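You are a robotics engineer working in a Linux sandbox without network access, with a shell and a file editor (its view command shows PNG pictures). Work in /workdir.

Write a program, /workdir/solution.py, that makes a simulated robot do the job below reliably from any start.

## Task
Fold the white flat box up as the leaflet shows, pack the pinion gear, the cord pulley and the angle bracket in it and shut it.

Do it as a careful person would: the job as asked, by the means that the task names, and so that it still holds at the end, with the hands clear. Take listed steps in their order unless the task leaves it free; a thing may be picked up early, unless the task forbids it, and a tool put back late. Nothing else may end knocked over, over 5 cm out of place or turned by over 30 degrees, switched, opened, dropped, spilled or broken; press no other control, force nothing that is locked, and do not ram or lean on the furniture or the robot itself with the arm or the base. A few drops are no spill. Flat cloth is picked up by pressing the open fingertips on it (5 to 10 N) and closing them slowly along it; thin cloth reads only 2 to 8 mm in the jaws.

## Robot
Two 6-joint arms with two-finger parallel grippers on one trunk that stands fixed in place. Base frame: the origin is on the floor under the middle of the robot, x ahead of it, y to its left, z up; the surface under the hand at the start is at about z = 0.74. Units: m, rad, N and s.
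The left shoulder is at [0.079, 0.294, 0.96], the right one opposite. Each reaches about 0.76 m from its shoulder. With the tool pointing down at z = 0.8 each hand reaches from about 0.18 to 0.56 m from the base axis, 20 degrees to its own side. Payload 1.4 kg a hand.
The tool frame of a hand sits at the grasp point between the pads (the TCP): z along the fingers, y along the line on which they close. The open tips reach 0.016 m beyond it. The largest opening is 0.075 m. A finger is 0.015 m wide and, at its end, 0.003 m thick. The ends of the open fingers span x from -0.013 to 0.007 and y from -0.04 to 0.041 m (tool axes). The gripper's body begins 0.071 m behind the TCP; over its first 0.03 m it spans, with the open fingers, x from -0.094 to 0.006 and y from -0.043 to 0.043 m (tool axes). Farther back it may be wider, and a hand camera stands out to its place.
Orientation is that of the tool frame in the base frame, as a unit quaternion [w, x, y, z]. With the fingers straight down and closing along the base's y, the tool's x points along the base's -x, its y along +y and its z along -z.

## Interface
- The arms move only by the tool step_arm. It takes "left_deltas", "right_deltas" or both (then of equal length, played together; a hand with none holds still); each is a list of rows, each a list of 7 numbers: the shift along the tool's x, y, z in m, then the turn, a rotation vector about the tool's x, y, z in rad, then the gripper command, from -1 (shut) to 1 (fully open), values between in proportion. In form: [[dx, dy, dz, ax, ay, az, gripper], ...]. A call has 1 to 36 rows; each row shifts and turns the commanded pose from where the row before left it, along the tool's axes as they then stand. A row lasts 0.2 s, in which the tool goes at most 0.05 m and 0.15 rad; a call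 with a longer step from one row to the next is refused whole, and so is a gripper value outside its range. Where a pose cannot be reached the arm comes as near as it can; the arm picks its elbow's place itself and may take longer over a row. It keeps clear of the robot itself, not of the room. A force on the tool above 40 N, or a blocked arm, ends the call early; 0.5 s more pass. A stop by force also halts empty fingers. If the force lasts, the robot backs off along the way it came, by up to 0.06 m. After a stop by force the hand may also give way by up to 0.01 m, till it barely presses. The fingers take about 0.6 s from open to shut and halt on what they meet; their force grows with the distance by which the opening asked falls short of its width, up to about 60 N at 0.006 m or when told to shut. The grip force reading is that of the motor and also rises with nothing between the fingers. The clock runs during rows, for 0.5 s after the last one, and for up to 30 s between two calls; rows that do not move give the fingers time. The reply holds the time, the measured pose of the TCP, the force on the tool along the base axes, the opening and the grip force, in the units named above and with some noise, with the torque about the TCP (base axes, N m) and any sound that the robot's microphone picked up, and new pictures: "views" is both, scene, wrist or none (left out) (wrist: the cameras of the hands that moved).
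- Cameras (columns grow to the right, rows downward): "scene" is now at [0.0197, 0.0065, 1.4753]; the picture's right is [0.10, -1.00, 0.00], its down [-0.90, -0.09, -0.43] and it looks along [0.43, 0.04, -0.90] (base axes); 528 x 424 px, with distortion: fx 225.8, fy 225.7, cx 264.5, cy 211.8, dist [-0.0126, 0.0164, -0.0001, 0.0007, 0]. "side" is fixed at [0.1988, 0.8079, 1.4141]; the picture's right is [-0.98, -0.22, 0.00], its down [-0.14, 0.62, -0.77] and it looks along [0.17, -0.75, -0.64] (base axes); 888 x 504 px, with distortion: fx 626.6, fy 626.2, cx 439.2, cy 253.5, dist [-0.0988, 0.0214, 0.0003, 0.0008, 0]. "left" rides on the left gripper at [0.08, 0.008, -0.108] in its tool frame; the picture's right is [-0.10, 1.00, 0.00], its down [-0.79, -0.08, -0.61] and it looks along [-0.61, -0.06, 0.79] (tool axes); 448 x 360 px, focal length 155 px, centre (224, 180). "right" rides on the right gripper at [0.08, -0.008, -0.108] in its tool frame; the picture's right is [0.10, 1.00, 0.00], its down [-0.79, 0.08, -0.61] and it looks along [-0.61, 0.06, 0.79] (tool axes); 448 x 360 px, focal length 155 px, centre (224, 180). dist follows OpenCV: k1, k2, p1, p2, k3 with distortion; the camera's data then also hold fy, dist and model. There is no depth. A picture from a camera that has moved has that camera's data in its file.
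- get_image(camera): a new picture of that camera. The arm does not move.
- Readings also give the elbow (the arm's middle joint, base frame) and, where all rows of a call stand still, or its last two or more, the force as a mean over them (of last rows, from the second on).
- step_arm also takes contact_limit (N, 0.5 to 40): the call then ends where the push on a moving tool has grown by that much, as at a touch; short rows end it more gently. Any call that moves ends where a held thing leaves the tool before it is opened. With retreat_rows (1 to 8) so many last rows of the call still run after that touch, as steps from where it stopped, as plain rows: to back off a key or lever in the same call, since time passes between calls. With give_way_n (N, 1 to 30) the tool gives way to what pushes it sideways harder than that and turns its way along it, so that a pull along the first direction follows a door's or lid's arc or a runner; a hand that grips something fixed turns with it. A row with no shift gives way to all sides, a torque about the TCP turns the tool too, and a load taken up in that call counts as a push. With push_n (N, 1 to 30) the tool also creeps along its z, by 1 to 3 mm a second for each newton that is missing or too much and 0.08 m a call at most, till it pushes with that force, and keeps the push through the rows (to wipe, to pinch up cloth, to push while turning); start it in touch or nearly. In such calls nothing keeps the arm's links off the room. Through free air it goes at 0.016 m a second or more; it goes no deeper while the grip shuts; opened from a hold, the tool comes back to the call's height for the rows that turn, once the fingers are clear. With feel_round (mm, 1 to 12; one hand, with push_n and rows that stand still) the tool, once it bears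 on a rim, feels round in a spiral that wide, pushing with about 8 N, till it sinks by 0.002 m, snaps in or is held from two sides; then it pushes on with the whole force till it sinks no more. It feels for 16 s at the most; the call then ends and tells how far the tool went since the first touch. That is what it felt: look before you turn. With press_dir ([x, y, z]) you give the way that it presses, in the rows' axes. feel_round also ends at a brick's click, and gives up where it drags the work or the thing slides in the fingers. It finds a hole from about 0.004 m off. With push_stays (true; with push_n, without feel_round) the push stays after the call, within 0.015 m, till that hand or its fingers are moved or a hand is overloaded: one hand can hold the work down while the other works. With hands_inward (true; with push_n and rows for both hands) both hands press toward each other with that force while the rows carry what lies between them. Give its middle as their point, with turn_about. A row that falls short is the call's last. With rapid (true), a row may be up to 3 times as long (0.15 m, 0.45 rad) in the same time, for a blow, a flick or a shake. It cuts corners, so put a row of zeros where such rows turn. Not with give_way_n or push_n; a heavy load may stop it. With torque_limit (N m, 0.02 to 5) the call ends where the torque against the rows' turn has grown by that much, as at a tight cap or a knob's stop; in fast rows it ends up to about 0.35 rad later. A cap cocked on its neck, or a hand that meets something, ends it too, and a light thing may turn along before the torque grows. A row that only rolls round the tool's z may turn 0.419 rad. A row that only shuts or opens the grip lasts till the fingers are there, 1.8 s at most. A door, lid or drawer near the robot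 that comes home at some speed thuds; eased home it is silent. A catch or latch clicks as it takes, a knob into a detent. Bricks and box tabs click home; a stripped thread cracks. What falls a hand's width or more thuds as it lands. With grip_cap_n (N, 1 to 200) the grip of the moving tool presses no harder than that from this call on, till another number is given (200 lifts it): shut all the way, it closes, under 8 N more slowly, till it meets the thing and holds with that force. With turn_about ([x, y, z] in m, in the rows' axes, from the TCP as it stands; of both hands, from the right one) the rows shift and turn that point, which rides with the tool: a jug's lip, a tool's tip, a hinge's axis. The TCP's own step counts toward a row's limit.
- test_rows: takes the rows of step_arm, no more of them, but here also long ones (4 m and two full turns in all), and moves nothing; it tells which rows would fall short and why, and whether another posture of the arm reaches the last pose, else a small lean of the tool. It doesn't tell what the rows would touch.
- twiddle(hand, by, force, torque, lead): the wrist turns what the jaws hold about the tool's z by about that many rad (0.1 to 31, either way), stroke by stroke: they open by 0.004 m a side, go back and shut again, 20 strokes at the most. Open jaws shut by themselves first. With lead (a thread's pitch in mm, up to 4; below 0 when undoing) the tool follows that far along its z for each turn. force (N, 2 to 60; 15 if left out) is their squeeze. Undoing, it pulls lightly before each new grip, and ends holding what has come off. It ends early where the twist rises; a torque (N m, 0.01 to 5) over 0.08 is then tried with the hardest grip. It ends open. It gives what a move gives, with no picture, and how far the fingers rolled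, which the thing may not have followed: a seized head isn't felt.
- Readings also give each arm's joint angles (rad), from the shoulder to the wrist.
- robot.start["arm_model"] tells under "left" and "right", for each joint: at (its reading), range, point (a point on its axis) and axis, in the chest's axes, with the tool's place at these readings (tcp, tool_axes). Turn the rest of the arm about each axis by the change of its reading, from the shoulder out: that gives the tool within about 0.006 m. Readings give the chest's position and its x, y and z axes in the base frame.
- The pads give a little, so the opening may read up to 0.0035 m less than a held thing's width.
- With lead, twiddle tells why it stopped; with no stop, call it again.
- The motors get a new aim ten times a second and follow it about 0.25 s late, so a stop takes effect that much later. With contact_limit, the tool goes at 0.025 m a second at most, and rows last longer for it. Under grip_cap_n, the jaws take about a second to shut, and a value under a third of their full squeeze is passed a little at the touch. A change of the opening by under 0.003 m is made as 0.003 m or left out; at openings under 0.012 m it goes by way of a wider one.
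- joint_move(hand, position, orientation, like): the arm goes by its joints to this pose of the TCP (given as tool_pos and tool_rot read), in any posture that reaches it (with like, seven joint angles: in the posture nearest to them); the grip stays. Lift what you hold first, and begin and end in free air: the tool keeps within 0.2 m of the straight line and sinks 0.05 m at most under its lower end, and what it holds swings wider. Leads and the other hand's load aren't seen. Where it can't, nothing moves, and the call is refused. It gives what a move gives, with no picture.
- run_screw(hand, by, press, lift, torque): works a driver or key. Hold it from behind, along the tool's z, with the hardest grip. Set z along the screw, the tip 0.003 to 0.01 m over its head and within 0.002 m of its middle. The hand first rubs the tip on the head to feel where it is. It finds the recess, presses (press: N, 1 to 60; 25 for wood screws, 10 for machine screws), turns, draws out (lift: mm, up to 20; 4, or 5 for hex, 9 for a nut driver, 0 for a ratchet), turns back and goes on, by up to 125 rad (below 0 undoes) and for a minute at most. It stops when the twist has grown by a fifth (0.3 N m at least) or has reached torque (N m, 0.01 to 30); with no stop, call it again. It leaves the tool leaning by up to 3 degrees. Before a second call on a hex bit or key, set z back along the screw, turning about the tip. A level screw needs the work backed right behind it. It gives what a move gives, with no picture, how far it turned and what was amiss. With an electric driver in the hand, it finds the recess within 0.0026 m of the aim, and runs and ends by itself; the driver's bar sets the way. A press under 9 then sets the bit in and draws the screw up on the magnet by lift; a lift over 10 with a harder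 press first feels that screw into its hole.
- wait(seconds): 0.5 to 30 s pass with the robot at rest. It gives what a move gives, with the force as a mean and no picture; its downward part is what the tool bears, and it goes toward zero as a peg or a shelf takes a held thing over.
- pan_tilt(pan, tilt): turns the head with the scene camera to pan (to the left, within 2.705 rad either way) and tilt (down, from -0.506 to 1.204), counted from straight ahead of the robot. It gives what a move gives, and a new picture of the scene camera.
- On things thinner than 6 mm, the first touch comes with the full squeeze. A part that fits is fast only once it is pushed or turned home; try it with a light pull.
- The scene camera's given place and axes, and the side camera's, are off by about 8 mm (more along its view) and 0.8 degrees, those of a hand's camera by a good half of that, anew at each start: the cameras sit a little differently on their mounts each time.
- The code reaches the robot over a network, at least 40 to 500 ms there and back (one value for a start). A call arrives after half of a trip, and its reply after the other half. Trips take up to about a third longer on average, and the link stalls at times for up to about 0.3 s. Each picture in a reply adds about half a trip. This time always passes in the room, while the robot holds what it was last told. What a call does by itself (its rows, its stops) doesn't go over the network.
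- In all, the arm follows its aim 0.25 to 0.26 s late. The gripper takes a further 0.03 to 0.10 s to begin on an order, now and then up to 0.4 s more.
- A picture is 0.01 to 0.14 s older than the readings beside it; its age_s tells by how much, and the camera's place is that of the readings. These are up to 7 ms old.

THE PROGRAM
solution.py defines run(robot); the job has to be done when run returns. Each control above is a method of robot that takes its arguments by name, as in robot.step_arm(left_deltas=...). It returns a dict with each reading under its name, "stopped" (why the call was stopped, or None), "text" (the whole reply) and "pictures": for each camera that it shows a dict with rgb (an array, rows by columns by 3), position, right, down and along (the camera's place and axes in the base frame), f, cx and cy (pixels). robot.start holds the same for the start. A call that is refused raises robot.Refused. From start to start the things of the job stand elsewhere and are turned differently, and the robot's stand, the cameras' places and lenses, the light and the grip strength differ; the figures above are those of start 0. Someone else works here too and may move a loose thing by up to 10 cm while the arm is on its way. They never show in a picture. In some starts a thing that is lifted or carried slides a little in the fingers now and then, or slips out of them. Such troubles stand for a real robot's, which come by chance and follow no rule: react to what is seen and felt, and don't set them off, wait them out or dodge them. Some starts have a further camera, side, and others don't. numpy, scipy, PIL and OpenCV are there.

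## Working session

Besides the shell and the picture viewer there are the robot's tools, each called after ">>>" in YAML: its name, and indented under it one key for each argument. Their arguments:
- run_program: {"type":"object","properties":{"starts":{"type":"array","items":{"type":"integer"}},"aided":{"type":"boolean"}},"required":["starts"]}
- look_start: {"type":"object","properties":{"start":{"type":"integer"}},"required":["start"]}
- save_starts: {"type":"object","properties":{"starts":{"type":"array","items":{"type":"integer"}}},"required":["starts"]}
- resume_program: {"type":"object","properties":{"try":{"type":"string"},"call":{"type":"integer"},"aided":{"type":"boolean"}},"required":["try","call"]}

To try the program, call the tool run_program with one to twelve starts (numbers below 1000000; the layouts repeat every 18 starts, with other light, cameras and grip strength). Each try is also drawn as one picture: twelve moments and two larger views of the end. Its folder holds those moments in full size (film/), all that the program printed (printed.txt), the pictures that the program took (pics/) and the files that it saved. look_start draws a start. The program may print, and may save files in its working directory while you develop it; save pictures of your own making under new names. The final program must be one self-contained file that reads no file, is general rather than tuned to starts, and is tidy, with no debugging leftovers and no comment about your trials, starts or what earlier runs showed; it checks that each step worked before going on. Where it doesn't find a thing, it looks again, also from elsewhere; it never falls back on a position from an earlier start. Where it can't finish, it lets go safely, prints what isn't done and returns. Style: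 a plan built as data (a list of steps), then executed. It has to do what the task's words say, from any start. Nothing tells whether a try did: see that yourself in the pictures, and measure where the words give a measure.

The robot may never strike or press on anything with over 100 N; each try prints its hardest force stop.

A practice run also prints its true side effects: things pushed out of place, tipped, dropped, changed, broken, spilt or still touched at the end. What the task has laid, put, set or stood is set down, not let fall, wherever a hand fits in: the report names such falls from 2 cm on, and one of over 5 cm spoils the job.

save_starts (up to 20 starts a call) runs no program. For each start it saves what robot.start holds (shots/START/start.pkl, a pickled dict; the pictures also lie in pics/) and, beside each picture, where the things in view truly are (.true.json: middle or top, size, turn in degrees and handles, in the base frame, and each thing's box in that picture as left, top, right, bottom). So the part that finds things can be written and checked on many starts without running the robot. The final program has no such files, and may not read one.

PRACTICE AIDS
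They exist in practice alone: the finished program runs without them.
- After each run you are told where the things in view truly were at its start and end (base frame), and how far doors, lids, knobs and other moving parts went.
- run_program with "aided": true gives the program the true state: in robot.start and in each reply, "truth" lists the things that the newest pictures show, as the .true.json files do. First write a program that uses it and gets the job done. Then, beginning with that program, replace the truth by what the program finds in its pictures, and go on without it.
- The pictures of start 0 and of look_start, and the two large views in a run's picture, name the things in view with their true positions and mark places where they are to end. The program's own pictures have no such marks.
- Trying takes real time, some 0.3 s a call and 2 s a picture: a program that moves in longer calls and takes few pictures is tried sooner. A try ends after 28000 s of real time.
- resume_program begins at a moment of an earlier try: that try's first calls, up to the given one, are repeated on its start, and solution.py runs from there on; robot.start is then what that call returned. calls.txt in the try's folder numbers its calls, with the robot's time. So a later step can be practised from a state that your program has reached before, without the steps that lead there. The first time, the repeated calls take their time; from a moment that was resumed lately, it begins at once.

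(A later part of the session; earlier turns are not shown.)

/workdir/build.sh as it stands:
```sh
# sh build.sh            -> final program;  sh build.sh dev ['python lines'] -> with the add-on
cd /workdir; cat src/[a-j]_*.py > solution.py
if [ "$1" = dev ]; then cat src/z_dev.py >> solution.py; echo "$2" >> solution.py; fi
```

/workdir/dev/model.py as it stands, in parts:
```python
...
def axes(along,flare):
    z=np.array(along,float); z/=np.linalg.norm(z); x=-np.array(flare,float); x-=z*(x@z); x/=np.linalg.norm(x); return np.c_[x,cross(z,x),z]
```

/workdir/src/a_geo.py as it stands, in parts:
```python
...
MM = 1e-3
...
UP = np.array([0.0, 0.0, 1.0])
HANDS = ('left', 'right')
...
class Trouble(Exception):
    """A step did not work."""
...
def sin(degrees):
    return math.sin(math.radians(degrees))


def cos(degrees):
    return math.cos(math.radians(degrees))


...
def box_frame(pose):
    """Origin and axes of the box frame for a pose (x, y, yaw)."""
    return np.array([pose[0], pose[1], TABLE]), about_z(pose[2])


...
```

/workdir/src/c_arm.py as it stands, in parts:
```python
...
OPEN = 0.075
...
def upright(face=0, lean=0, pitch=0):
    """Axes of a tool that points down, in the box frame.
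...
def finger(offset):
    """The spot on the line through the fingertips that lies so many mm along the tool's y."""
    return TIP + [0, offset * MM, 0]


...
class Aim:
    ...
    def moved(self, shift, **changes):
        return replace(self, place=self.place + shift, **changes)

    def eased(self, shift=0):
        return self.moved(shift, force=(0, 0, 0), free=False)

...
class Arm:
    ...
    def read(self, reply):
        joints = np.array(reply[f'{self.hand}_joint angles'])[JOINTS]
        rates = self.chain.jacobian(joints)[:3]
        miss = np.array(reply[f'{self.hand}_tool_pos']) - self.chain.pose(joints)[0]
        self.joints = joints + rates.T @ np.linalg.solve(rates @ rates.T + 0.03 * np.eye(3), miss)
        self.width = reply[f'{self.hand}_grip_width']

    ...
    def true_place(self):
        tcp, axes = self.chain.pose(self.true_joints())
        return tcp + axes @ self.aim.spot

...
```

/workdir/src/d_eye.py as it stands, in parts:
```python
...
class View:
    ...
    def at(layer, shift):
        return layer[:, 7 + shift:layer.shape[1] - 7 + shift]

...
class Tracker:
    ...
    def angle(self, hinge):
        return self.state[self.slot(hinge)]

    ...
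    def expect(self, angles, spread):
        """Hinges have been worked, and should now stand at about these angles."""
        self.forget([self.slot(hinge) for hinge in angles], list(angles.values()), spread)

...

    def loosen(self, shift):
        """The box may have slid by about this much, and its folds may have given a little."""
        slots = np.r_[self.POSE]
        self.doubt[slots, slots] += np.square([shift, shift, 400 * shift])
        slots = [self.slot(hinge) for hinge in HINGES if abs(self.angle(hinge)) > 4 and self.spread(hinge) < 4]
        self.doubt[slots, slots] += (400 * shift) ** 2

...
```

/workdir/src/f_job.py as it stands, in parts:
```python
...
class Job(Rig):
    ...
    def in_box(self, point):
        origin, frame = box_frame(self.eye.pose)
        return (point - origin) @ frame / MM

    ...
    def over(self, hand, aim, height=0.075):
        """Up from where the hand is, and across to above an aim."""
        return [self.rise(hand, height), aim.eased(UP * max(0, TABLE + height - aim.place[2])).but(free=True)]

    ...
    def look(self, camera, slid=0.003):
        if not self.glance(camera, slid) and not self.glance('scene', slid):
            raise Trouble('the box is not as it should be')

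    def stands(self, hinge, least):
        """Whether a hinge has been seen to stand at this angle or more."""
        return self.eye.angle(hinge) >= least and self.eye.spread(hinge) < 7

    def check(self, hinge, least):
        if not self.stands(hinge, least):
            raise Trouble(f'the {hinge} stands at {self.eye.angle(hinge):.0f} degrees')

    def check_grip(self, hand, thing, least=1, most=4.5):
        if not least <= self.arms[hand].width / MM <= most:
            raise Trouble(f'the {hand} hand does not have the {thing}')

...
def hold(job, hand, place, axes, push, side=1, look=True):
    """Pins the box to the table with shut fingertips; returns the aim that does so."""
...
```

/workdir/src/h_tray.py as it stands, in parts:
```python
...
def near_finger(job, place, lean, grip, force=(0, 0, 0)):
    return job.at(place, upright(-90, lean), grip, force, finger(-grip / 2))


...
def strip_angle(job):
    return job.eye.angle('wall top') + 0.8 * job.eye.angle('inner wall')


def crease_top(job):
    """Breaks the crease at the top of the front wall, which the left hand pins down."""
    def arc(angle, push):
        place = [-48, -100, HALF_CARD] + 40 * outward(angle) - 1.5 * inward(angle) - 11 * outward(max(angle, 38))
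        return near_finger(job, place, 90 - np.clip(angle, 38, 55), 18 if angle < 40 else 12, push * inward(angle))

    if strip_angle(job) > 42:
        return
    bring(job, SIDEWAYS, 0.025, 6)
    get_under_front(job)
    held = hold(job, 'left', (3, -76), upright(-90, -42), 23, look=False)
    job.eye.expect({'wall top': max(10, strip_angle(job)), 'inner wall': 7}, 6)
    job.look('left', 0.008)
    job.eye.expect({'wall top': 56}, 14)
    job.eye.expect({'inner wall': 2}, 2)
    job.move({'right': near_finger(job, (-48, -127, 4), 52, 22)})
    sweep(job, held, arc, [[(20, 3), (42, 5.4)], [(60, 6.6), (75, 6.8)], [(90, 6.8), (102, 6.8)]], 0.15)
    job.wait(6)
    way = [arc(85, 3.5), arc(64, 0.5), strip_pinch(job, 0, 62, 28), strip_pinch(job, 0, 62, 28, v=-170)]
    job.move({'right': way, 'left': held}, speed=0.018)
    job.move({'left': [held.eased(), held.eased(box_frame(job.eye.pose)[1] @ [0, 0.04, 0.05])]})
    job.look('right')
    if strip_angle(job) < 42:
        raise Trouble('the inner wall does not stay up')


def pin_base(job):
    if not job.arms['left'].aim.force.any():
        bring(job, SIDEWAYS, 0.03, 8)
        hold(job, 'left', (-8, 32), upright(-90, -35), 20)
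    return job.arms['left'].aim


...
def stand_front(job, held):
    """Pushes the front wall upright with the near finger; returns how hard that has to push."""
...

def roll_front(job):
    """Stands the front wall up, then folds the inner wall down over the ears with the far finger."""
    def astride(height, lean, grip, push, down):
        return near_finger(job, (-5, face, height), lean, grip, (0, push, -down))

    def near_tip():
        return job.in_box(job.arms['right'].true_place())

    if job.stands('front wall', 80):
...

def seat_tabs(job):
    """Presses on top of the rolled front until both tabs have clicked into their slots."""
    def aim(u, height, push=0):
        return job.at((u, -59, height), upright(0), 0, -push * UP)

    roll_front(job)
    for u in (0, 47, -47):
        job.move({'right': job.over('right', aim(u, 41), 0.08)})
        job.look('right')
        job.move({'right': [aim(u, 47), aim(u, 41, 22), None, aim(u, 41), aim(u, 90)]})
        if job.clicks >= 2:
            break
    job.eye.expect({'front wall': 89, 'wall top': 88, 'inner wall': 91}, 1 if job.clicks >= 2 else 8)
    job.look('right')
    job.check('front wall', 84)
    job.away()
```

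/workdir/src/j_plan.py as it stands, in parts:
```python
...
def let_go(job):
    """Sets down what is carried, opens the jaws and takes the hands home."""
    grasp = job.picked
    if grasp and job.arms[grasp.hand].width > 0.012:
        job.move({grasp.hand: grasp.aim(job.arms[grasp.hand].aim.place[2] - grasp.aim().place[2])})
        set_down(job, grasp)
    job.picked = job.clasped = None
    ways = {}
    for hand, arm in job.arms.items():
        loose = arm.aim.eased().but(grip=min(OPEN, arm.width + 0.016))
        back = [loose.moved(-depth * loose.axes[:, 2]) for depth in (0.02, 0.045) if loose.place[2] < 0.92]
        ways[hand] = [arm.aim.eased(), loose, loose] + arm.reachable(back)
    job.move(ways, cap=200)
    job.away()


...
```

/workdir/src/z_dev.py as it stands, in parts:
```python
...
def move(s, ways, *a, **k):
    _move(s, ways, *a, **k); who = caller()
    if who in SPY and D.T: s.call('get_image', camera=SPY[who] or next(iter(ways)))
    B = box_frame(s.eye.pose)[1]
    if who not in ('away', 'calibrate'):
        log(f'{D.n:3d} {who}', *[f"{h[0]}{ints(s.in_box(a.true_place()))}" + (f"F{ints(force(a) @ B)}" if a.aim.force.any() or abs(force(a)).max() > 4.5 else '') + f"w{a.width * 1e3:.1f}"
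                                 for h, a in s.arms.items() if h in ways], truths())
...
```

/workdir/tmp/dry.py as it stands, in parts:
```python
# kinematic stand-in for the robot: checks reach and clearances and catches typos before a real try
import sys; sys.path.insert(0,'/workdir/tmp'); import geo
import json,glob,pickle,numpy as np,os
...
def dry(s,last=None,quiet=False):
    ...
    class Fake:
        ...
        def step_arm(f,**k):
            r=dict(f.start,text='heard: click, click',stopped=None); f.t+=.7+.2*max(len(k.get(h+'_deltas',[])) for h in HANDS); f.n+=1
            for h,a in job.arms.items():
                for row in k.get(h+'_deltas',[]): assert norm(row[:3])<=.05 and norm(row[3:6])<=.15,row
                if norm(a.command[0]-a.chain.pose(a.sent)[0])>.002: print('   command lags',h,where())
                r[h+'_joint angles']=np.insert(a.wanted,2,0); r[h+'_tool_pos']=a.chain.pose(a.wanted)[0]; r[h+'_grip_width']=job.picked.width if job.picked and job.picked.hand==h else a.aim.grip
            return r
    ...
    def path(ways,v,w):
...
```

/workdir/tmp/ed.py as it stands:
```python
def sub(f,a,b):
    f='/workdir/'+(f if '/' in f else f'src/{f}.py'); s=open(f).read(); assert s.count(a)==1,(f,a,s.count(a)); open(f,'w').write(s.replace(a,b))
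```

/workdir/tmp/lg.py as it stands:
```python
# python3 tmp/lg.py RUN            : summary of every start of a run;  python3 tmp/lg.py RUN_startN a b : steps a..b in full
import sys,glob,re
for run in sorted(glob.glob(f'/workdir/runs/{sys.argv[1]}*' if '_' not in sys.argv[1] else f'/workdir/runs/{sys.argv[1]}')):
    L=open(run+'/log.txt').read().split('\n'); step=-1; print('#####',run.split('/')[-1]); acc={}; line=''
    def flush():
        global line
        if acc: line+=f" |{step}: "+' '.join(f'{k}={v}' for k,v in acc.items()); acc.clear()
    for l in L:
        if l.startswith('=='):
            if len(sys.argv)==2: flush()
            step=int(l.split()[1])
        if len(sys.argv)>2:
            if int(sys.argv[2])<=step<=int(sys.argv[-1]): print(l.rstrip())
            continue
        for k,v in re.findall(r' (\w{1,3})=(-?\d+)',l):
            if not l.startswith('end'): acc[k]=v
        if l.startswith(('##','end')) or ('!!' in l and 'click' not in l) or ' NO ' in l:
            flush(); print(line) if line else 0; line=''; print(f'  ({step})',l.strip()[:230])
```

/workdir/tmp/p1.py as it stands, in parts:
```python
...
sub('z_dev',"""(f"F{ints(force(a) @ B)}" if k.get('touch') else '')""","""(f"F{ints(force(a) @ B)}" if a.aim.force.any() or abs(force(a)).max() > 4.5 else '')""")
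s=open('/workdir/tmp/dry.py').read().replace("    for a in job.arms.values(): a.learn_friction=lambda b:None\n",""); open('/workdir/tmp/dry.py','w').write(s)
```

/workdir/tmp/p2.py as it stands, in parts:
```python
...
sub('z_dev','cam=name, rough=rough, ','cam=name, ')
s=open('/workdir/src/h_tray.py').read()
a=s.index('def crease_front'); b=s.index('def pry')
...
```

>>> resume_program:
  try: "067_start17"
  call: 167
  aided: true

```text
start 17: the program ran to its end; ended at 563 s after 108 calls; force stops 0; side effects: flatbox inner is still touched; picture: runs/070_start17/film.png
truly, at the start (base frame, m): white flat box middle [0.382, -0.129, 0.741], turned -85.0 degrees; pinion gear middle [0.359, 0.118, 0.751], turned 151.0 degrees; white flat box inside top [0.384, -0.129, 0.743], turned -85.0 degrees; cord pulley middle [0.586, -0.293, 0.75], turned -74.0 degrees; angle bracket middle [0.459, -0.314, 0.751], turned -173.0 degrees; white flat box left front ear middle [0.291, -0.032, 0.741], turned to 0.0 degrees (shut 90.0, open 0.0); white flat box left side middle [0.372, -0.024, 0.741], turned to 0.0 degrees (shut 90.0, open 0.0); white flat box right front ear middle [0.311, -0.241, 0.741], turned to 0.0 degrees (shut 90.0, open 0.0); white flat box right side middle [0.392, -0.234, 0.741], turned to 0.0 degrees (shut 90.0, open 0.0); white flat box wall top middle [0.28, -0.139, 0.741], turned to -0.0 degrees (shut 90.0, open 0.0); white flat box front wall middle [0.301, -0.137, 0.741], turned to -0.0 degrees (shut 90.0, open 0.0); white flat box inner wall middle [0.258, -0.141, 0.741], turned to -0.0 degrees (shut 90.0, open 0.0); white flat box left back ear middle [0.452, -0.017, 0.741], turned to 0.0 degrees (shut 90.0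, open 0.0); white flat box right back ear middle [0.472, -0.226, 0.741], turned to 0.0 degrees (shut 90.0, open 0.0); white flat box back wall middle [0.463, -0.121, 0.741], turned to -0.0 degrees (shut 90.0, open 0.0); white flat box left lid wing middle [0.532, -0.019, 0.741], turned to 0.0 degrees (shut 90.0, open 0.0)
truly, at the end (base frame, m): white flat box middle [0.116, -0.068, 0.288], turned 68.0 degrees; pinion gear middle [0.31, 0.365, 0.751], turned 165.0 degrees; white flat box inside top [0.114, -0.067, 0.286], turned 68.0 degrees; cord pulley middle [0.32, -0.353, 0.75], turned -75.0 degrees; angle bracket middle [0.417, -0.354, 0.751], turned -179.0 degrees
truly, parts that move: white flat box left front ear turns from 90 (shut) to 0 (open) degrees: 0 at the start, -27 to 148.3 on the way, 87.4 at the end; white flat box left side turns from 90 (shut) to 0 (open) degrees: 0 at the start, 0 to 145.5 on the way, 86.6 at the end; white flat box right front ear turns from 90 (shut) to 0 (open) degrees: 0 at the start, -20.4 to 147.8 on the way, 87.1 at the end; white flat box right side turns from 90 (shut) to 0 (open) degrees: 0 at the start, 0 to 143.1 on the way, 85.1 at the end; white flat box wall top turns from 90 (shut) to 0 (open) degrees: -0 at the start, -0 to 98.5 on the way, 55.3 at the end; white flat box front wall turns from 90 (shut) to 0 (open) degrees: -0 at the start, -0 to 90.7 on the way, 52.4 at the end; white flat box inner wall turns from 90 (shut) to 0 (open) degrees: -0 at the start, -0 to 109.5 on the way, 63.8 at the end; white flat box left back ear turns from 90 (shut) to 0 (open) degrees: 0 at the start, -26.9 to 145.8 on the way, 86.5 at the end
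[220] Could not roll the front over the ears: the right hand does not have the rolled front
[254] Could not press the tabs into their slots: the box is not as it should be
[272] Could not press the tabs into their slots: the box is not to be seen
[272] Not done: press the tabs into their slots; pack the pinion gear; pack the cord pulley; pack the angle bracket; raise the back; fold the lid's right wing in; fold the lid's left wing in; fold the lid's flap in; shut the lid.
```

```bash
cd /workdir; python3 tmp/lg.py 070_start17 11 15 | cut -c1-200
```

```text
##### 070_start17
== 11 crease the front wall's top (call 167, 370 s)
168 take_side r[85 13 64]w32.0 box[356 5]-89 gear[310 365 751] pulley[320 -353 750] bracket[417 -354 751] rfe=88 rs=85 rbe=84 lfe=88 ls=87 lbe=87
169   see r ok 91/92 d[1 -1 1] e[0 -5 -1]
170 take_side r[88 14 21]F[-1 1 -5]w32.0
171 take_side r[88 14 20]w2.0 rs=92
172 carry r[15 100 22]w2.0 box[370 -26]1 t1
173 carry r[84 14 66]w25.0 rs=85
174   see r ok 67/96 d[0 2 1] e[0 -2 0]
175 get_under_front r[-51 -157 13]w41.0
176 take_side l[-89 28 64]w32.1
177   see l ok 74/80 d[0 -3 0] e[1 -5 -1]
178 take_side l[-88 26 21]w32.1
179 take_side l[-89 26 21]w2.0 ls=91
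180 get_under_front l[-88 29 33]w2.0 r[-50 -157 4]w41.0 box[367 -24]1 t3 ls=89
181 get_under_front r[-50 -124 5]w41.0
182 get_under_front l[-85 28 81]w25.0 ls=87
183 hold l[4 -77 76]w0.0
184 hold l[-4 -68 0]F[0 0 -23]w0.0 box[366 -18]1 wt=10 iw=8
      dz l 3.4
185   see l ok 31/33 d[2 0 -3] e[6 -13 -4]
186 crease_top r[-44 -130 2]w21.7 wt=7 iw=6
187 sweep l[0 -70 3]F[0 -1 -24]w0.0 r[-47 -120 22]F[-1 5 1]w12.8 wt=29 iw=14
188 sweep l[0 -70 4]F[1 -1 -23]w0.0 r[-47 -103 34]F[0 6 -1]w12.6 wt=65 iw=12
189 sweep l[0 -70 4]F[1 -1 -23]w0.0 r[-48 -92 34]F[0 7 -5]w12.5 wt=85
191 crease_top l[0 -69 3]F[0 -1 -24]w0.0 r[-46 -131 64]w27.5 wt=50 iw=1
192 crease_top l[6 -35 54]w0.0
193   see r ok 101/115 d[-4 5 3] e[1 -8 -1] wt~50/2(50)
== 12 crease the front wall's foot (call 193, 425 s)
194 hold l[-9 32 73]w0.0
195   see l ok 98/104 d[1 5 0] e[2 -3 -1]
196 hold l[-11 36 6]F[1 -1 -22]w0.0
      dz l -3.0
197 crease_foot r[-45 -140 61]w30.5
198   see r ok 80/93 d[-1 -3 0] e[1 -6 -2]
199 crease_foot r[-49 -113 19]w2.2
200 crease_foot r[-49 -77 51]F[0 2 1]w2.2 wt=59 fw=50
201 crease_foot r[-47 -97 79]w28.2 wt=50 fw=23
202   see r ok 96/111 d[0 -2 0] e[1 -8 -1] fw~23/3(23) wt~51/4(50) rs~90/2(84)
== 13 roll the front over the ears (call 202, 440 s)
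203 stand_front r[-8 -134 35]w64.2
204   see r ok 62/78 d[0 3 0] e[1 -5 -1] rs~90/2(84)
205 sweep l[-13 36 4]F[0 -3 -22]w0.0 r[-8 -78 29]F[1 6 2]w64.6 fw=59
206 sweep l[-13 36 4]F[0 -3 -21]w0.0 r[-8 -61 33]F[1 6 -1]w64.5 rfe=93 fw=91 lfe=91
208 roll_front r[-6 -62 27]F[1 3 1]w36.9
210 roll_front l[-12 36 4]F[0 0 -23]w0.0 r[-6 -63 23]F[0 1 -5]w36.9 wt=75 iw=5
212 roll_front l[-12 36 4]F[0 0 -23]w0.0 r[-6 -66 19]F[-1 0 -11]w31.5 rs=90 wt=98 fw=89 iw=13 ls=90
214 roll_front l[-12 36 4]F[0 0 -23]w0.0 r[-5 -65 24]F[0 -1 -13]w28.6 iw=21
216 roll_front l[-12 36 4]F[0 0 -23]w0.0 r[-5 -63 21]F[0 -1 -10]w25.9 rfe=91 iw=36
218 roll_front r[-4 -64 19]F[0 -1 -5]w18.1 iw=55
220 roll_front r[-4 -59 20]F[1 -1 -5]w16.2 rfe=90 wt=92 iw=65
## Could not roll the front over the ears: the right hand does not have the rolled front
221 let_go l[-10 60 39]w15.9 r[-5 -65 65]w32.0 rfe=88 rs=85 wt=57 fw=52 iw=35 lfe=88 ls=87
223   see s ok 91/92 d[0 1 0] e[1 -5 -1] fw~56/2(52) wt~36/12(57) iw~94/39(35)
224 hold l[-8 31 76]w0.0
225   see l ok 60/68 d[-1 0 0] e[0 -5 -1] wt~35/12(57) iw~79/13(35)
226 hold l[-12 36 4]F[0 -1 -22]w0.0
      dz l -1.3
227 stand_front r[-7 -126 56]w64.0
228   see r ok 86/98 d[0 0 0] e[0 -4 -1] wt~66/5(57) iw~23/5(35)
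229 sweep l[-12 36 4]F[0 -3 -22]w0.0 r[-6 -70 32]F[1 4 0]w64.3 fw=78
230 sweep l[-13 36 4]F[0 -4 -22]w0.0 r[-6 -64 33]F[1 5 -1]w64.3 rfe=92 fw=90 lfe=90
232 roll_front r[-7 -65 26]F[1 4 0]w37.5 rfe=89 fw=87
234 roll_front l[-12 36 4]F[0 -2 -23]w0.0 r[-6 -71 19]F[0 1 -4]w36.6 wt=71 fw=75 iw=41
236 roll_front l[-12 36 4]F[0 -2 -23]w0.0 r[-6 -71 19]F[0 0 -11]w31.2 rs=89 fw=79 iw=56 ls=89
238 roll_front l[-12 36 4]F[0 -2 -23]w0.0 r[-6 -69 14]F[-1 -2 -6]w28.3 wt=79 fw=86 iw=66
240 roll_front l[-12 36 4]F[0 -2 -23]w0.0 r[-5 -66 7]F[0 -1 -3]w25.9 wt=89 fw=88
242 roll_front r[-4 -66 7]F[0 -1 0]w18.8 wt=82 iw=82
244 roll_front r[-5 -66 8]F[1 -1 1]w8.6 rs=88 wt=71 fw=90 iw=109 ls=88
246 roll_front l[-9 121 52]w0.0 box[367 -21]1
247 pry r[-4 -70 37]F[-1 0 -12]w13.4 box[368 -27]1 rfe=91 wt=69 lfe=91
248 pry r[-3 -70 40]F[0 0 -12]w18.7 iw=107
249 pry r[-3 -70 43]F[0 0 -13]w23.0
250 pry r[-4 -70 89]w25.9 box[366 -27]1 t10 rfe=89 fw=87 iw=82 lfe=89
251   see r ok 46/63 d[4 -8 1] e[4 -3 -1] wt~82/7(70) iw~96/7(82)
== 14 press the tabs into their slots (call 251, 512 s)
252 seat_tabs r[11 -56 78]w8.5 box[324 -74]89 t3 wt=71 fw=90 iw=110 bw=-5
253   see r NO 0/92 d[0 0 0] e[46 44 -89] fw~82/3(90) wt~82/7(71) iw~96/7(110) bw~-0/0(-5) ls~82/3(88)
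254   see s NO 0/41 d[0 0 0] e[46 44 -89] fw~82/4(90) wt~82/7(71) iw~96/7(110) bw~-0/0(-5) ls~82/3(88)
## Could not press the tabs into their slots: the box is not as it should be
255 let_go l[-9 156 91]w15.9 r[1 -59 125]w24.5 box[171 -74]89 t78 rfe=87 rs=85 wt=55 fw=52 iw=64 lfe=87
   !! 256 ['heard: thud']
257   see s NO 0/79 d[0 0 0] e[254 38 -68] fw~82/40(52) wt~82/40(55) iw~96/40(64) box[116 -68]68 t97
261 vantages l[-8 189 211]w15.9 r[-11 -127 211]w24.5
265 vantages l[-69 180 212]w15.9 r[-71 -118 210]w24.5
269 vantages l[52 412 211]w15.9 r[49 -351 210]w24.5
## Could not press the tabs into their slots: the box is not to be seen
## Not done: press the tabs into their slots; pack the pinion gear; pack the cord pulley; pack the angle bracket; raise the back; fold the lid's right wing in; fold the lid's left wing in; fold the li
273 let_go l[52 412 211]w32.0 r[50 -352 210]w40.5
end 563 s box[116 -68]68 t97 gear[310 365 751] pulley[320 -353 750] bracket[417 -354 751] rfe=87 rs=85 wt=55 fw=52 iw=64 rbe=84 bw=-5 lfe=87 ls=87 lbe=86
```

View /workdir/runs/070_start17/film.png

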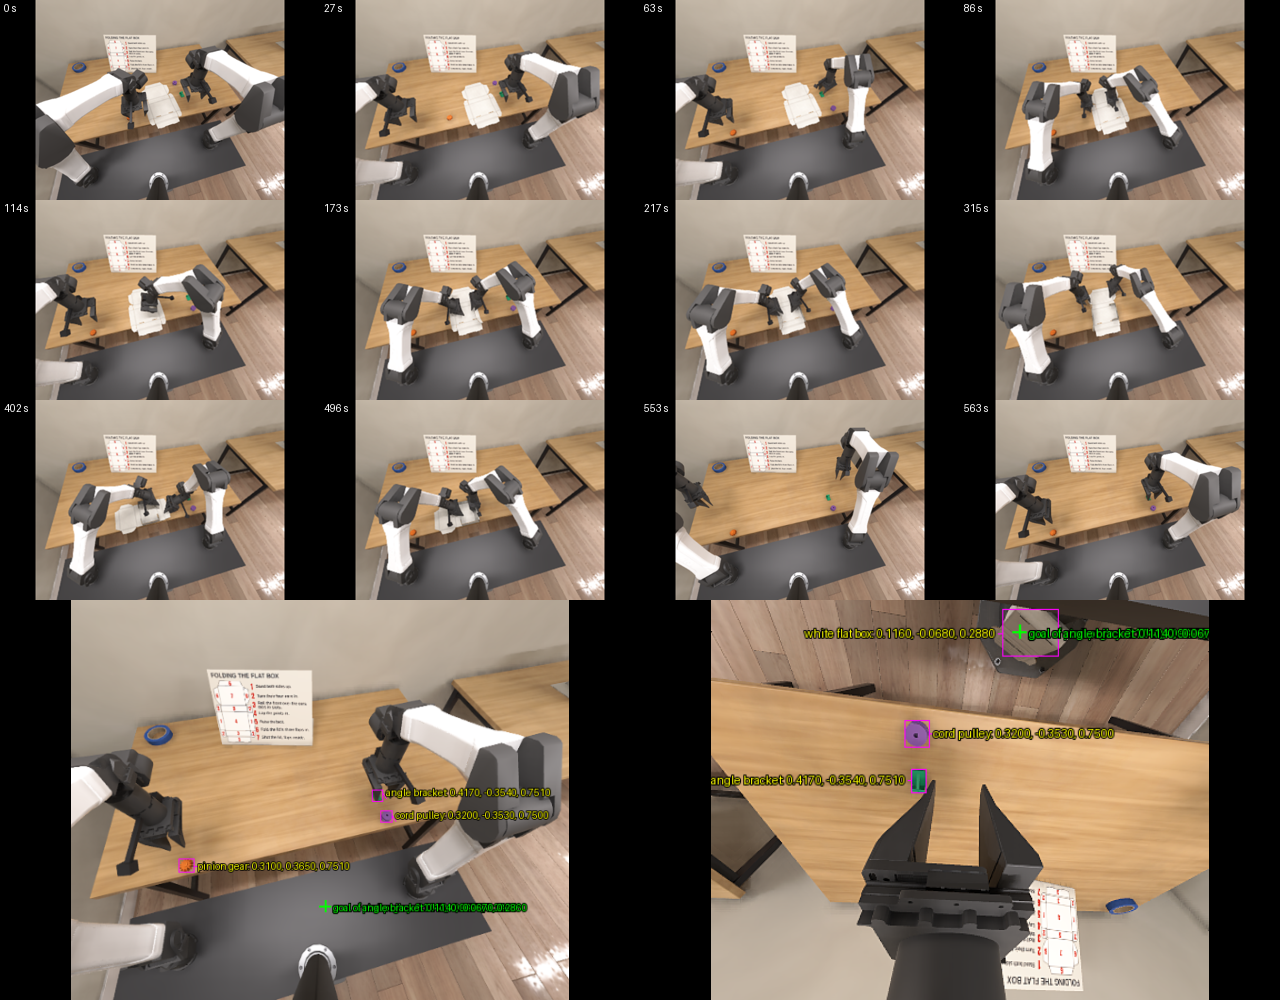

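```bash
cd /workdir; for r in 036 039 040; do echo "#### $r"; cut -c1-230 runs/${r}_start*/printed.txt | head -32; done
```

```text
#### 036
129 up58 k1.00 l[-13  33   3] F[  1  -1 -18] w0.0 g41 r[ -6 -78  28] F[0 4 2] w64.4 g2 fw=63 wt=56 iw=1 lfe=83 ls=81 box[370 -14 742] -2 t0
131 up88 k0.93 l[-13  33   2] F[  1  -2 -18] w0.0 g42 r[ -7 -62  31] F[ 0  7 -2] w64.4 g2 fw=92 wt=52 iw=1 lfe=101 ls=81 box[370 -14 741] -2 t0
133 rolled l[-13  33   2] F[  1  -2 -18] w0.0 g41 r[ -4 -62  28] F[  0   0 -16] w23.8 g9 fw=90 wt=53 iw=78 lfe=94 ls=83 box[370 -14 741] -2 t0
134 more 13 l[-13  33   2] F[  1  -2 -18] w0.0 g42 r[ -4 -63  25] F[  0   0 -16] w21.2 g5 fw=90 wt=56 iw=86 lfe=93 ls=84 box[370 -14 741] -2 t0
   !! 135 ['stopped in row 1 (right hand): the held thing left the tool; the commanded pose is now the measured one']
135 more 16 l[-15  29   9] F[  1  -3 -21] w0.0 g41 r[ -6 -53  18] F[ 0  0 -1] w20.9 g4 fw=88 wt=67 iw=88 lfe=89 ls=86 box[370 -13 742] -2 t0
MARK rolled call 135 clock 298.4
   !! 137 ['stopped in row 5 (right hand): the held thing left the tool; the commanded pose is now the measured one']
138 pry8 l[  8 105  97] F[ 0 -2 -7] w0.0 g41 r[ -4 -54  10] F[ 0  0 -1] w19.8 g2 fw=88 wt=77 iw=92 lfe=89 ls=88 box[371 -10 741] -2 t0
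   !! 139 ['stopped in row 5 (right hand): the held thing left the tool; the commanded pose is now the measured one']
140 pry15 l[  7 105  97] F[ 0 -2 -7] w0.0 g42 r[ -2 -53  10] F[ 0  0 -1] w17.3 g5 fw=91 wt=70 iw=105 lfe=90 ls=88 box[373  -8 741] -2 t0
   !! 141 ['stopped in row 5 (right hand): the held thing left the tool; the commanded pose is now the measured one']
142 pry20 l[  7 105  97] F[ 0 -2 -7] w0.0 g41 r[ -2 -50  26] F[ 0  0 -1] w11.2 g35 fw=90 wt=70 iw=107 lfe=89 ls=88 box[373  -5 742] -2 t0
144 pry24 l[  7 105  97] F[ 0 -2 -7] w0.0 g41 r[  0 -52  38] F[ 0 -1 -8] w16.9 g14 fw=91 wt=75 iw=106 lfe=90 ls=88 box[373  -6 741] -2 t0
MARK pried call 144 clock 310.1
   !! 145 ['heard: click, click']
146 free l[  7 105  97] F[ 0 -2 -7] w0.0 g41 r[ -3 -66  72] F[0 0 7] w27.0 g0 fw=89 wt=80 iw=98 lfe=89 ls=88 box[372  -8 742] -3 t0
149 front left side=88 right side=88? box[372  -8 742] -3 t0
MARK front call 149 clock 317.3
#### 039
129 up58 k1.00 l[-13  34   3] F[  1  -1 -19] w0.0 g41 r[ -5 -78  29] F[0 4 3] w64.4 g2 fw=62 wt=56 iw=1 lfe=83 ls=81 box[370 -14 742] -2 t1
131 up85 k0.92 l[-13  33   3] F[  1  -2 -18] w0.0 g41 r[ -6 -64  32] F[ 0  6 -1] w64.4 g2 fw=89 wt=53 iw=1 lfe=95 ls=81 box[370 -14 741] -2 t0
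132 narrow l[-13  34   3] F[  1  -2 -18] w0.0 g41 r[ -4 -62  29] F[0 4 0] w37.4 g1 fw=92 wt=52 iw=1 lfe=99 ls=81 box[370 -14 741] -2 t0
134 roll(28, 38, 34, 1.5, -7) l[-12  34   3] F[  0   0 -20] w0.0 g42 r[ -5 -66  23] F[ 0  1 -7] w34.6 g1 fw=87 wt=76 iw=6 lfe=97 ls=84 box[370 -14 741] -2 t0
136 roll(28, 25, 31, -1.5, -12) l[-12  34   3] F[  0   1 -20] w0.0 g42 r[ -6 -69  22] F[ -1   0 -15] w32.0 g3 fw=82 wt=95 iw=12 lfe=89 ls=90 box[370 -14 741] -2 t0
138 roll(26, 8, 29, -1, -11) l[-12  34   3] F[  0   0 -20] w0.0 g41 r[ -6 -69  29] F[ -1   0 -17] w28.8 g1 fw=83 wt=92 iw=22 lfe=89 ls=90 box[370 -14 741] -2 t0
140 roll(22, 0, 26, 0, -9) l[-12  34   3] F[  0   0 -20] w0.0 g42 r[ -6 -64  19] F[ 0  0 -9] w25.6 g2 fw=88 wt=98 iw=43 lfe=89 ls=90 box[370 -14 741] -2 t0
142 roll(20, 0, 17, 0, -6) l[-12  34   3] F[  0   0 -20] w0.0 g41 r[ -4 -64  18] F[ 0  0 -5] w18.7 g14 fw=88 wt=98 iw=58 lfe=89 ls=90 box[370 -14 741] -2 t0
144 roll(20, 0, 6, 0, -5) l[-12  34   3] F[  0   0 -20] w0.0 g42 r[ -4 -59  18] F[ 0 -1 -5] w15.8 g43 fw=90 wt=83 iw=78 lfe=90 ls=90 box[370 -14 741] -2 t0
MARK pinched call 144 clock 304.6
147 pry8 10.7 l[-10 123  52] F[0 1 2] w0.0 g41 r[ -5 -54  40] F[ -1   0 -13] w15.8 g36 fw=91 wt=76 iw=88 lfe=93 ls=89 box[372 -10 741] -1 t0
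149 pry16 14.2 l[-10 123  52] F[0 1 2] w0.0 g41 r[ -5 -56  40] F[  0   1 -10] w15.1 g8 fw=91 wt=70 iw=107 lfe=90 ls=89 box[372  -9 741] -1 t0
151 pry24 18.2 l[-10 123  52] F[0 1 2] w0.0 g41 r[ -4 -55  31] F[ 0  2 -6] w19.1 g11 fw=91 wt=73 iw=107 lfe=90 ls=89 box[373  -6 741] -2 t0
MARK pried call 151 clock 312.8
153 free l[-10 123  52] F[0 1 2] w0.0 g41 r[ -5 -62  89] F[1 0 3] w27.0 g0 fw=89 wt=77 iw=102 lfe=90 ls=89 box[373  -8 741] -3 t0
156 front left side=89? right side=88? box[373  -8 741] -3 t0
MARK front call 156 clock 320.6
#### 040
   !! 157 ['heard: click, click']
158 seated r[ -4 -60  40] F[  0   0 -23] w0.0 g42 fw=89 wt=88 iw=91 box[373  -8 742] -3 t0
160 free r[  1 -61  86] F[-1  1  5] w0.0 g42 fw=89 wt=88 iw=91 box[373  -8 742] -3 t0
165 turned r[  7.6 -77.5  63.5] F[-2.4 -0.7  6.6] w25.2 g0 right side=91 box[357  -3 742] -89 t0
angle bracket 0.0274
angle bracket [0.361, -0.051, 0.754] [ 0.366 -0.051  0.74 ]
cord pulley 0.0367
cord pulley [0.339, -0.297, 0.75] [ 0.33 -0.3 ]
cord pulley 0.0367
cord pulley [0.359, -0.004, 0.753] [ 0.365 -0.003  0.74 ]
pinion gear 0.0392
pinion gear [0.361, 0.041, 0.754] [0.364 0.045 0.74 ]
MARK packed call 203 clock 403.3
207 tilted l[-91 -17  24] F[0 0 1] w2.2 g54 r[147 151  16] F[-1  0  0] w34.2 g0 bw=0 l=0 rlw=0 box[348  -3 742] -88 t0
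210 level l[-90 -12  23] F[  0   1 -12] w2.2 g54 r[109 148  34] F[0 0 0] w34.2 g0 bw=0 l=-0 rlw=0 box[353  -4 741] -88 t0
212 up60 l[-90 -12  23] F[  0   1 -12] w2.2 g54 r[105 111  96] F[ 0  0 -1] w34.2 g0 bw=0 l=-0 rlw=0 box[353  -4 741] -88 t0
214 up108 l[-90 -12  23] F[  0   1 -13] w2.2 g54 r[108  20 107] F[-1  2  0] w34.2 g0 bw=0 l=-0? rlw=0 box[353  -4 741] -88 t0
MARK up call 214 clock 423.2
215 wing pinched l[-90 -12  23] F[  0   1 -13] w2.2 g54 r[ 91  40 115] F[-1  2 -1] w0.0 g41 bw=0 l=-0? rlw=0 box[353  -4 741] -88 t0
216 wing turned l[-90 -12  23] F[  0   1 -13] w2.2 g54 r[ 76  56 114] F[ 1 -2  2] w0.0 g42 bw=0 l=-0 rlw=0 box[353  -4 741] -88 t0
218 wing rest l[-90 -12  23] F[  0   1 -13] w2.2 g54 r[103  75 148] F[-1  2 -4] w29.9 g0 bw=0 l=-0? rlw=0 box[353  -4 741] -88 t0
MARK wing call 218 clock 433.7
Traceback (most recent call last):
  File "solution.py", line 540, in run
    s.raise_back(); s.mark('wing'); s.flap(); s.mark('flap'); s.left_wing(); s.mark('wings')
                                    ~~~~~~^^
  File "solution.py", line 529, in flap
    f0=next(f for f in range(0,61,5) if min(s.arm[h].solve(at(e,f,0,b))[1] for b in (0,35))>.08); print('to',f0)
```

```bash
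cd /workdir; for r in 036 039; do echo "#### $r"; awk '/^def run/,0' runs/${r}_start*/solution.py | cut -c1-220 | head -50; done
```

```text
#### 036
def run(robot):
    s=restore(robot,'/workdir/runs/033_start5/raised.state',Job); s.sync()
    s.roll_front(); s.away('right'); s.away('left'); s.snap('scene','front',(),'left side','right side'); s.mark('front')
#### 039
def run(robot):
    s=restore(robot,'/workdir/runs/033_start5/raised.state',Job); s.sync()
    s.roll_front(); s.away('right'); s.away('left'); s.snap('scene','front',(),'left side','right side'); s.mark('front')
```

```bash
cd /workdir; cat > tmp/p3.py <<'EOF'
import sys; sys.path.insert(0,'/workdir/tmp')
from ed import sub
s=open('/workdir/src/h_tray.py').read()
a=s.index('def roll_front'); b=s.index('def seat_tabs')
s=s[:a]+'''def near_tip(job):
    return job.in_box(job.arms['right'].true_place())


def roll_front(job):
    """Stands the front wall up, then folds the inner wall down over the ears with the far finger."""
    def astride(height, lean, grip, push=0, down=0):
        return near_finger(job, (-5, face, height), lean, grip, (0, push, -down))

    if job.stands('front wall', 80):
        return
    held, face, stiff = pin_base(job), -63.5, 1 if job.eye.angle('front wall') < 38 else 0.65
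    push = stand_front(job, held)
    job.clicks = 0
    job.eye.expect({'front wall': 89, 'wall top': 82, 'inner wall': 96}, 7)
    job.eye.expect({f'{half} {panel}': 89 for half in HANDS for panel in ('side', 'front ear')}, 3)
    job.move({'right': [astride(27, 55, 50, 0.95 * push), astride(27, 55, 38, 0.85 * push)]}, speed=0.012)
    face = np.clip(near_tip(job)[1] - 2.5, -67, -59)
    for *stage, down in ((28, 37, 35, 0.6 * push, 7), (28, 24, 32, 0.5, 12), (25, 8, 28.5, -0.5, 11), (22, 0, 25, 0, 8)):
        job.move({'right': astride(*stage, stiff * down), 'left': held}, speed=0.012, rest=2)
    if near_tip(job)[2] > 27:
        raise Trouble('the inner wall is caught on the ears')
    for gap in (21, 22.5, 24):
        job.move({'right': [astride(19, 0, gap, 0, 6), astride(14, 0, gap, 0, 16)]}, speed=0.012, rest=3)
        height = near_tip(job)[2]
        job.move({'right': [astride(height, 0, gap, 0, 1), astride(height, 0, 4), None]}, rest=2)
        if job.arms['right'].width < 0.0105:
            break
    job.check_grip('right', 'rolled front', 6.5, 10.5)
    frame = box_frame(job.eye.pose)[1]
    job.move({'left': [held.eased(), held.eased(frame @ [0, 0.03, 0.05]), held.eased(frame @ [0, 0.09, 0.05])]})
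    pry(job)
    job.look('right', 0.008)
    job.check('front wall', 80)


def pry(job):
    """Rocks the squeezing jaws over the front's top, so that the far fingertip drags the tabs into their slots."""
    def aim(lean, down=12, slack=0):
        width = (9.3 + depth * sin(lean)) / cos(lean)
        return job.at((u, v, z + depth), upright(-90, -lean), width - 4.5 + slack, -down * UP,
                      finger(-width / 2) - [0, 0, depth * MM], lever=0.075 * box_frame(job.eye.pose)[1][:, 1])

    u, v, z = near_tip(job)
    depth = np.clip(38.5 - z, 20, 32)
    for lean in (0, 9, 16, 23):
        job.move({'right': aim(lean)}, rest=2)
    clear = [near_finger(job, (u, v - out, z + up), 0, grip) for out, up, grip in ((8, 4, 44), (32, 6, 72), (32, 75, 72))]
    job.move({'right': [aim(23, 0), aim(23, 0, 16), None] + clear})


'''+s[b:]
open('/workdir/src/h_tray.py','w').write(s)
sub('h_tray','''    held = hold(job, 'left', (3, -76), upright(-90, -42), 23, look=False)
    job.eye.expect({'wall top': max(10, strip_angle(job)), 'inner wall': 7}, 6)
    job.look('left', 0.008)
''','''    held = hold(job, 'left', (6, -78), upright(-90, -42), 23, look=False)
    job.eye.expect({'wall top': max(10, strip_angle(job)), 'inner wall': 7}, 4)
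    job.eye.nudge(0.006 * box_frame(job.eye.pose)[1][:2, 1])
    job.look('right')
''')
sub('d_eye','''    def loosen(self, shift):''','''    def nudge(self, shift):
        self.state[self.POSE][:2] += shift

    def loosen(self, shift):''')
sub('j_plan','''        back = [loose.moved(-depth * loose.axes[:, 2]) for''','''        back = [loose.moved(-depth * loose.axes[:, 2], grip=OPEN) for''')
sub('h_tray','''    for u in (0, 47, -47):
        job.move({'right': job.over('right', aim(u, 41), 0.08)})''','''    for u in (0, 47, -47):
        job.move({'right': job.over('right', aim(u, 41), 0.08)})''')
EOF
python3 tmp/p3.py; python3 - <<'EOF'
s=open('/workdir/tmp/dry.py').read()
s=s.replace("job.picked.hand==h else a.aim.grip","job.picked.hand==h else a.aim.grip")
open('/workdir/tmp/dry.py','w').write(s)
EOF
python3 tmp/dry.py 5 15 | tail -7;  sh build.sh dev 'SPY={"roll_front":"left","pry":"right","raise_back":"scene","lower_lid":"scene","tuck_flap":"scene","shut_lid":"scene"}; TRIES=2'
```

```text
turn the left ears in 300s 92 calls 46 pics
   tight hands/platform/table/commanded/leaflet [ 38.  64.  21.  24. 162.] sweep:1630
crease the front wall's top 354s 113 calls 51 pics
crease the front wall's foot 368s 119 calls 54 pics
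roll the front over the ears 404s 135 calls 56 pics
press the tabs into their slots 416s 138 calls 58 pics
5 ok 416
```

```bash
cd /workdir; cat > tmp/p4.py <<'EOF'
import sys; sys.path.insert(0,'/workdir/tmp')
from ed import sub
s=open('/workdir/src/h_tray.py').read()
a=s.index('def pry'); b=s.index('def seat_tabs')
s=s[:a]+'''def pry(job):
    """Rocks the squeezing jaws over the front's top, so that the far fingertip drags the tabs into their slots."""
    def width(lean):
        return (9.3 + depth * sin(lean)) / cos(lean)

    def aim(lean, grip, down=14):
        return job.at((u, v, z + depth), upright(-90, -lean), grip, -down * UP,
                      finger(-width(lean) / 2) - [0, 0, depth * MM], lever=0.05 * box_frame(job.eye.pose)[1][:, 1])

    u, v, z = near_tip(job)
    depth, grip = np.clip(38 - z, 22, 32), 4
    for lean in (8, 16, 24):
        last, grip = grip, width(lean) - 4.5
        job.move({'right': [aim(lean, last), aim(lean, grip)]}, rest=2)
    clear = [near_finger(job, (u, v - out, z + up), 0, gap) for out, up, gap in ((8, 4, 44), (32, 6, 72), (32, 75, 72))]
    job.move({'right': [aim(24, grip, 0), aim(24, grip + 16, 0), None] + clear})


'''+s[b:]
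open('/workdir/src/h_tray.py','w').write(s)
sub('h_tray','(6, -78), upright(-90, -42)','(3, -73), upright(-90, -42)')
EOF
python3 tmp/p4.py; python3 tmp/dry.py 5 15 | tail -6;  sh build.sh dev 'SPY={"roll_front":"left","pry":"right","raise_back":"scene","lower_lid":"scene","tuck_flap":"scene","shut_lid":"scene"}; TRIES=2'
```

```text
turn the left ears in 300s 92 calls 46 pics
crease the front wall's top 354s 113 calls 51 pics
crease the front wall's foot 368s 119 calls 54 pics
roll the front over the ears 403s 134 calls 56 pics
press the tabs into their slots 415s 137 calls 58 pics
5 ok 415
```

>>> resume_program:
  try: "067_start17"
  call: 167
  aided: true

```text
start 17: the program ran to its end; ended at 734 s after 212 calls; force stops 0; side effects: none; picture: runs/071_start17/film.png
truly, at the start (base frame, m): white flat box middle [0.382, -0.129, 0.741], turned -85.0 degrees; pinion gear middle [0.359, 0.118, 0.751], turned 151.0 degrees; white flat box inside top [0.384, -0.129, 0.743], turned -85.0 degrees; cord pulley middle [0.586, -0.293, 0.75], turned -74.0 degrees; angle bracket middle [0.459, -0.314, 0.751], turned -173.0 degrees; white flat box left front ear middle [0.291, -0.032, 0.741], turned to 0.0 degrees (shut 90.0, open 0.0); white flat box left side middle [0.372, -0.024, 0.741], turned to 0.0 degrees (shut 90.0, open 0.0); white flat box right front ear middle [0.311, -0.241, 0.741], turned to 0.0 degrees (shut 90.0, open 0.0); white flat box right side middle [0.392, -0.234, 0.741], turned to 0.0 degrees (shut 90.0, open 0.0); white flat box wall top middle [0.28, -0.139, 0.741], turned to -0.0 degrees (shut 90.0, open 0.0); white flat box front wall middle [0.301, -0.137, 0.741], turned to -0.0 degrees (shut 90.0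, open 0.0); white flat box inner wall middle [0.258, -0.141, 0.741], turned to -0.0 degrees (shut 90.0, open 0.0); white flat box left back ear middle [0.452, -0.017, 0.741], turned to 0.0 degrees (shut 90.0, open 0.0); white flat box right back ear middle [0.472, -0.226, 0.741], turned to 0.0 degrees (shut 90.0, open 0.0); white flat box back wall middle [0.463, -0.121, 0.741], turned to -0.0 degrees (shut 90.0, open 0.0); white flat box left lid wing middle [0.532, -0.019, 0.741], turned to 0.0 degrees (shut 90.0, open 0.0)
truly, at the end (base frame, m): white flat box middle [0.369, -0.017, 0.741], turned 1.0 degrees; pinion gear middle [0.315, -0.002, 0.754], turned 166.0 degrees; white flat box inside top [0.369, -0.015, 0.743], turned 1.0 degrees; cord pulley middle [0.357, -0.021, 0.753], turned -77.0 degrees; angle bracket middle [0.394, 0.004, 0.754], turned 178.0 degrees; white flat box wall top middle [0.37, -0.076, 0.779], turned to 85.3 degrees (shut 90.0, open 0.0); white flat box lid middle [0.368, 0.058, 0.827], turned to 50.4 degrees (shut 90.0, open 0.0); white flat box left front ear middle [0.306, -0.077, 0.76], turned to 89.4 degrees (shut 90.0, open 0.0); white flat box lid flap middle [0.369, 0.034, 0.889], turned to 54.6 degrees (shut 90.0, open 0.0); white flat box left lid wing middle [0.287, 0.044, 0.827], turned to 90.5 degrees (shut 90.0, open 0.0); white flat box front wall middle [0.37, -0.08, 0.76], turned to 89.2 degrees (shut 90.0, open 0.0); white flat box inner wall middle [0.37, -0.072, 0.761], turned to 93.5 degrees (shut 90.0, open 0.0); white flat box right front ear middle [0.434, -0.075, 0.76], turned to 89.4 degrees (shut 90.0, open 0.0); white flat box left back ear middle [0.303, 0.043, 0.76], turned to 86.8 degrees (shut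 90.0, open 0.0); white flat box back wall middle [0.368, 0.058, 0.756], turned to 50.7 degrees (shut 90.0, open 0.0); white flat box right lid wing middle [0.45, 0.046, 0.827], turned to 91.4 degrees (shut 90.0, open 0.0)
truly, parts that move: white flat box left front ear turns from 90 (shut) to 0 (open) degrees: 0 at the start, 0 to 90.2 on the way, 89.4 at the end; white flat box left side turns from 90 (shut) to 0 (open) degrees: 0 at the start, 0 to 91 on the way, 88.7 at the end; white flat box right front ear turns from 90 (shut) to 0 (open) degrees: 0 at the start, 0 to 93.2 on the way, 89.4 at the end; white flat box right side turns from 90 (shut) to 0 (open) degrees: 0 at the start, 0 to 91.5 on the way, 88.7 at the end; white flat box wall top turns from 90 (shut) to 0 (open) degrees: -0 at the start, -0 to 99.4 on the way, 85.3 at the end; white flat box front wall turns from 90 (shut) to 0 (open) degrees: -0 at the start, -0 to 90.7 on the way, 89.2 at the end; white flat box inner wall turns from 90 (shut) to 0 (open) degrees: -0 at the start, -0.2 to 109.7 on the way, 93.5 at the end; white flat box left back ear turns from 90 (shut) to 0 (open) degrees: 0 at the start, 0 to 100.9 on the way, 86.8 at the end
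[315] Could not fold the lid's flap in: the lid flap stands at 54 degrees
[367] Could not shut the lid: the flap does not go in
[376] Could not shut the lid: the left hand cannot reach [0.4 0.2 0.8]
[376] Not done: shut the lid.
```

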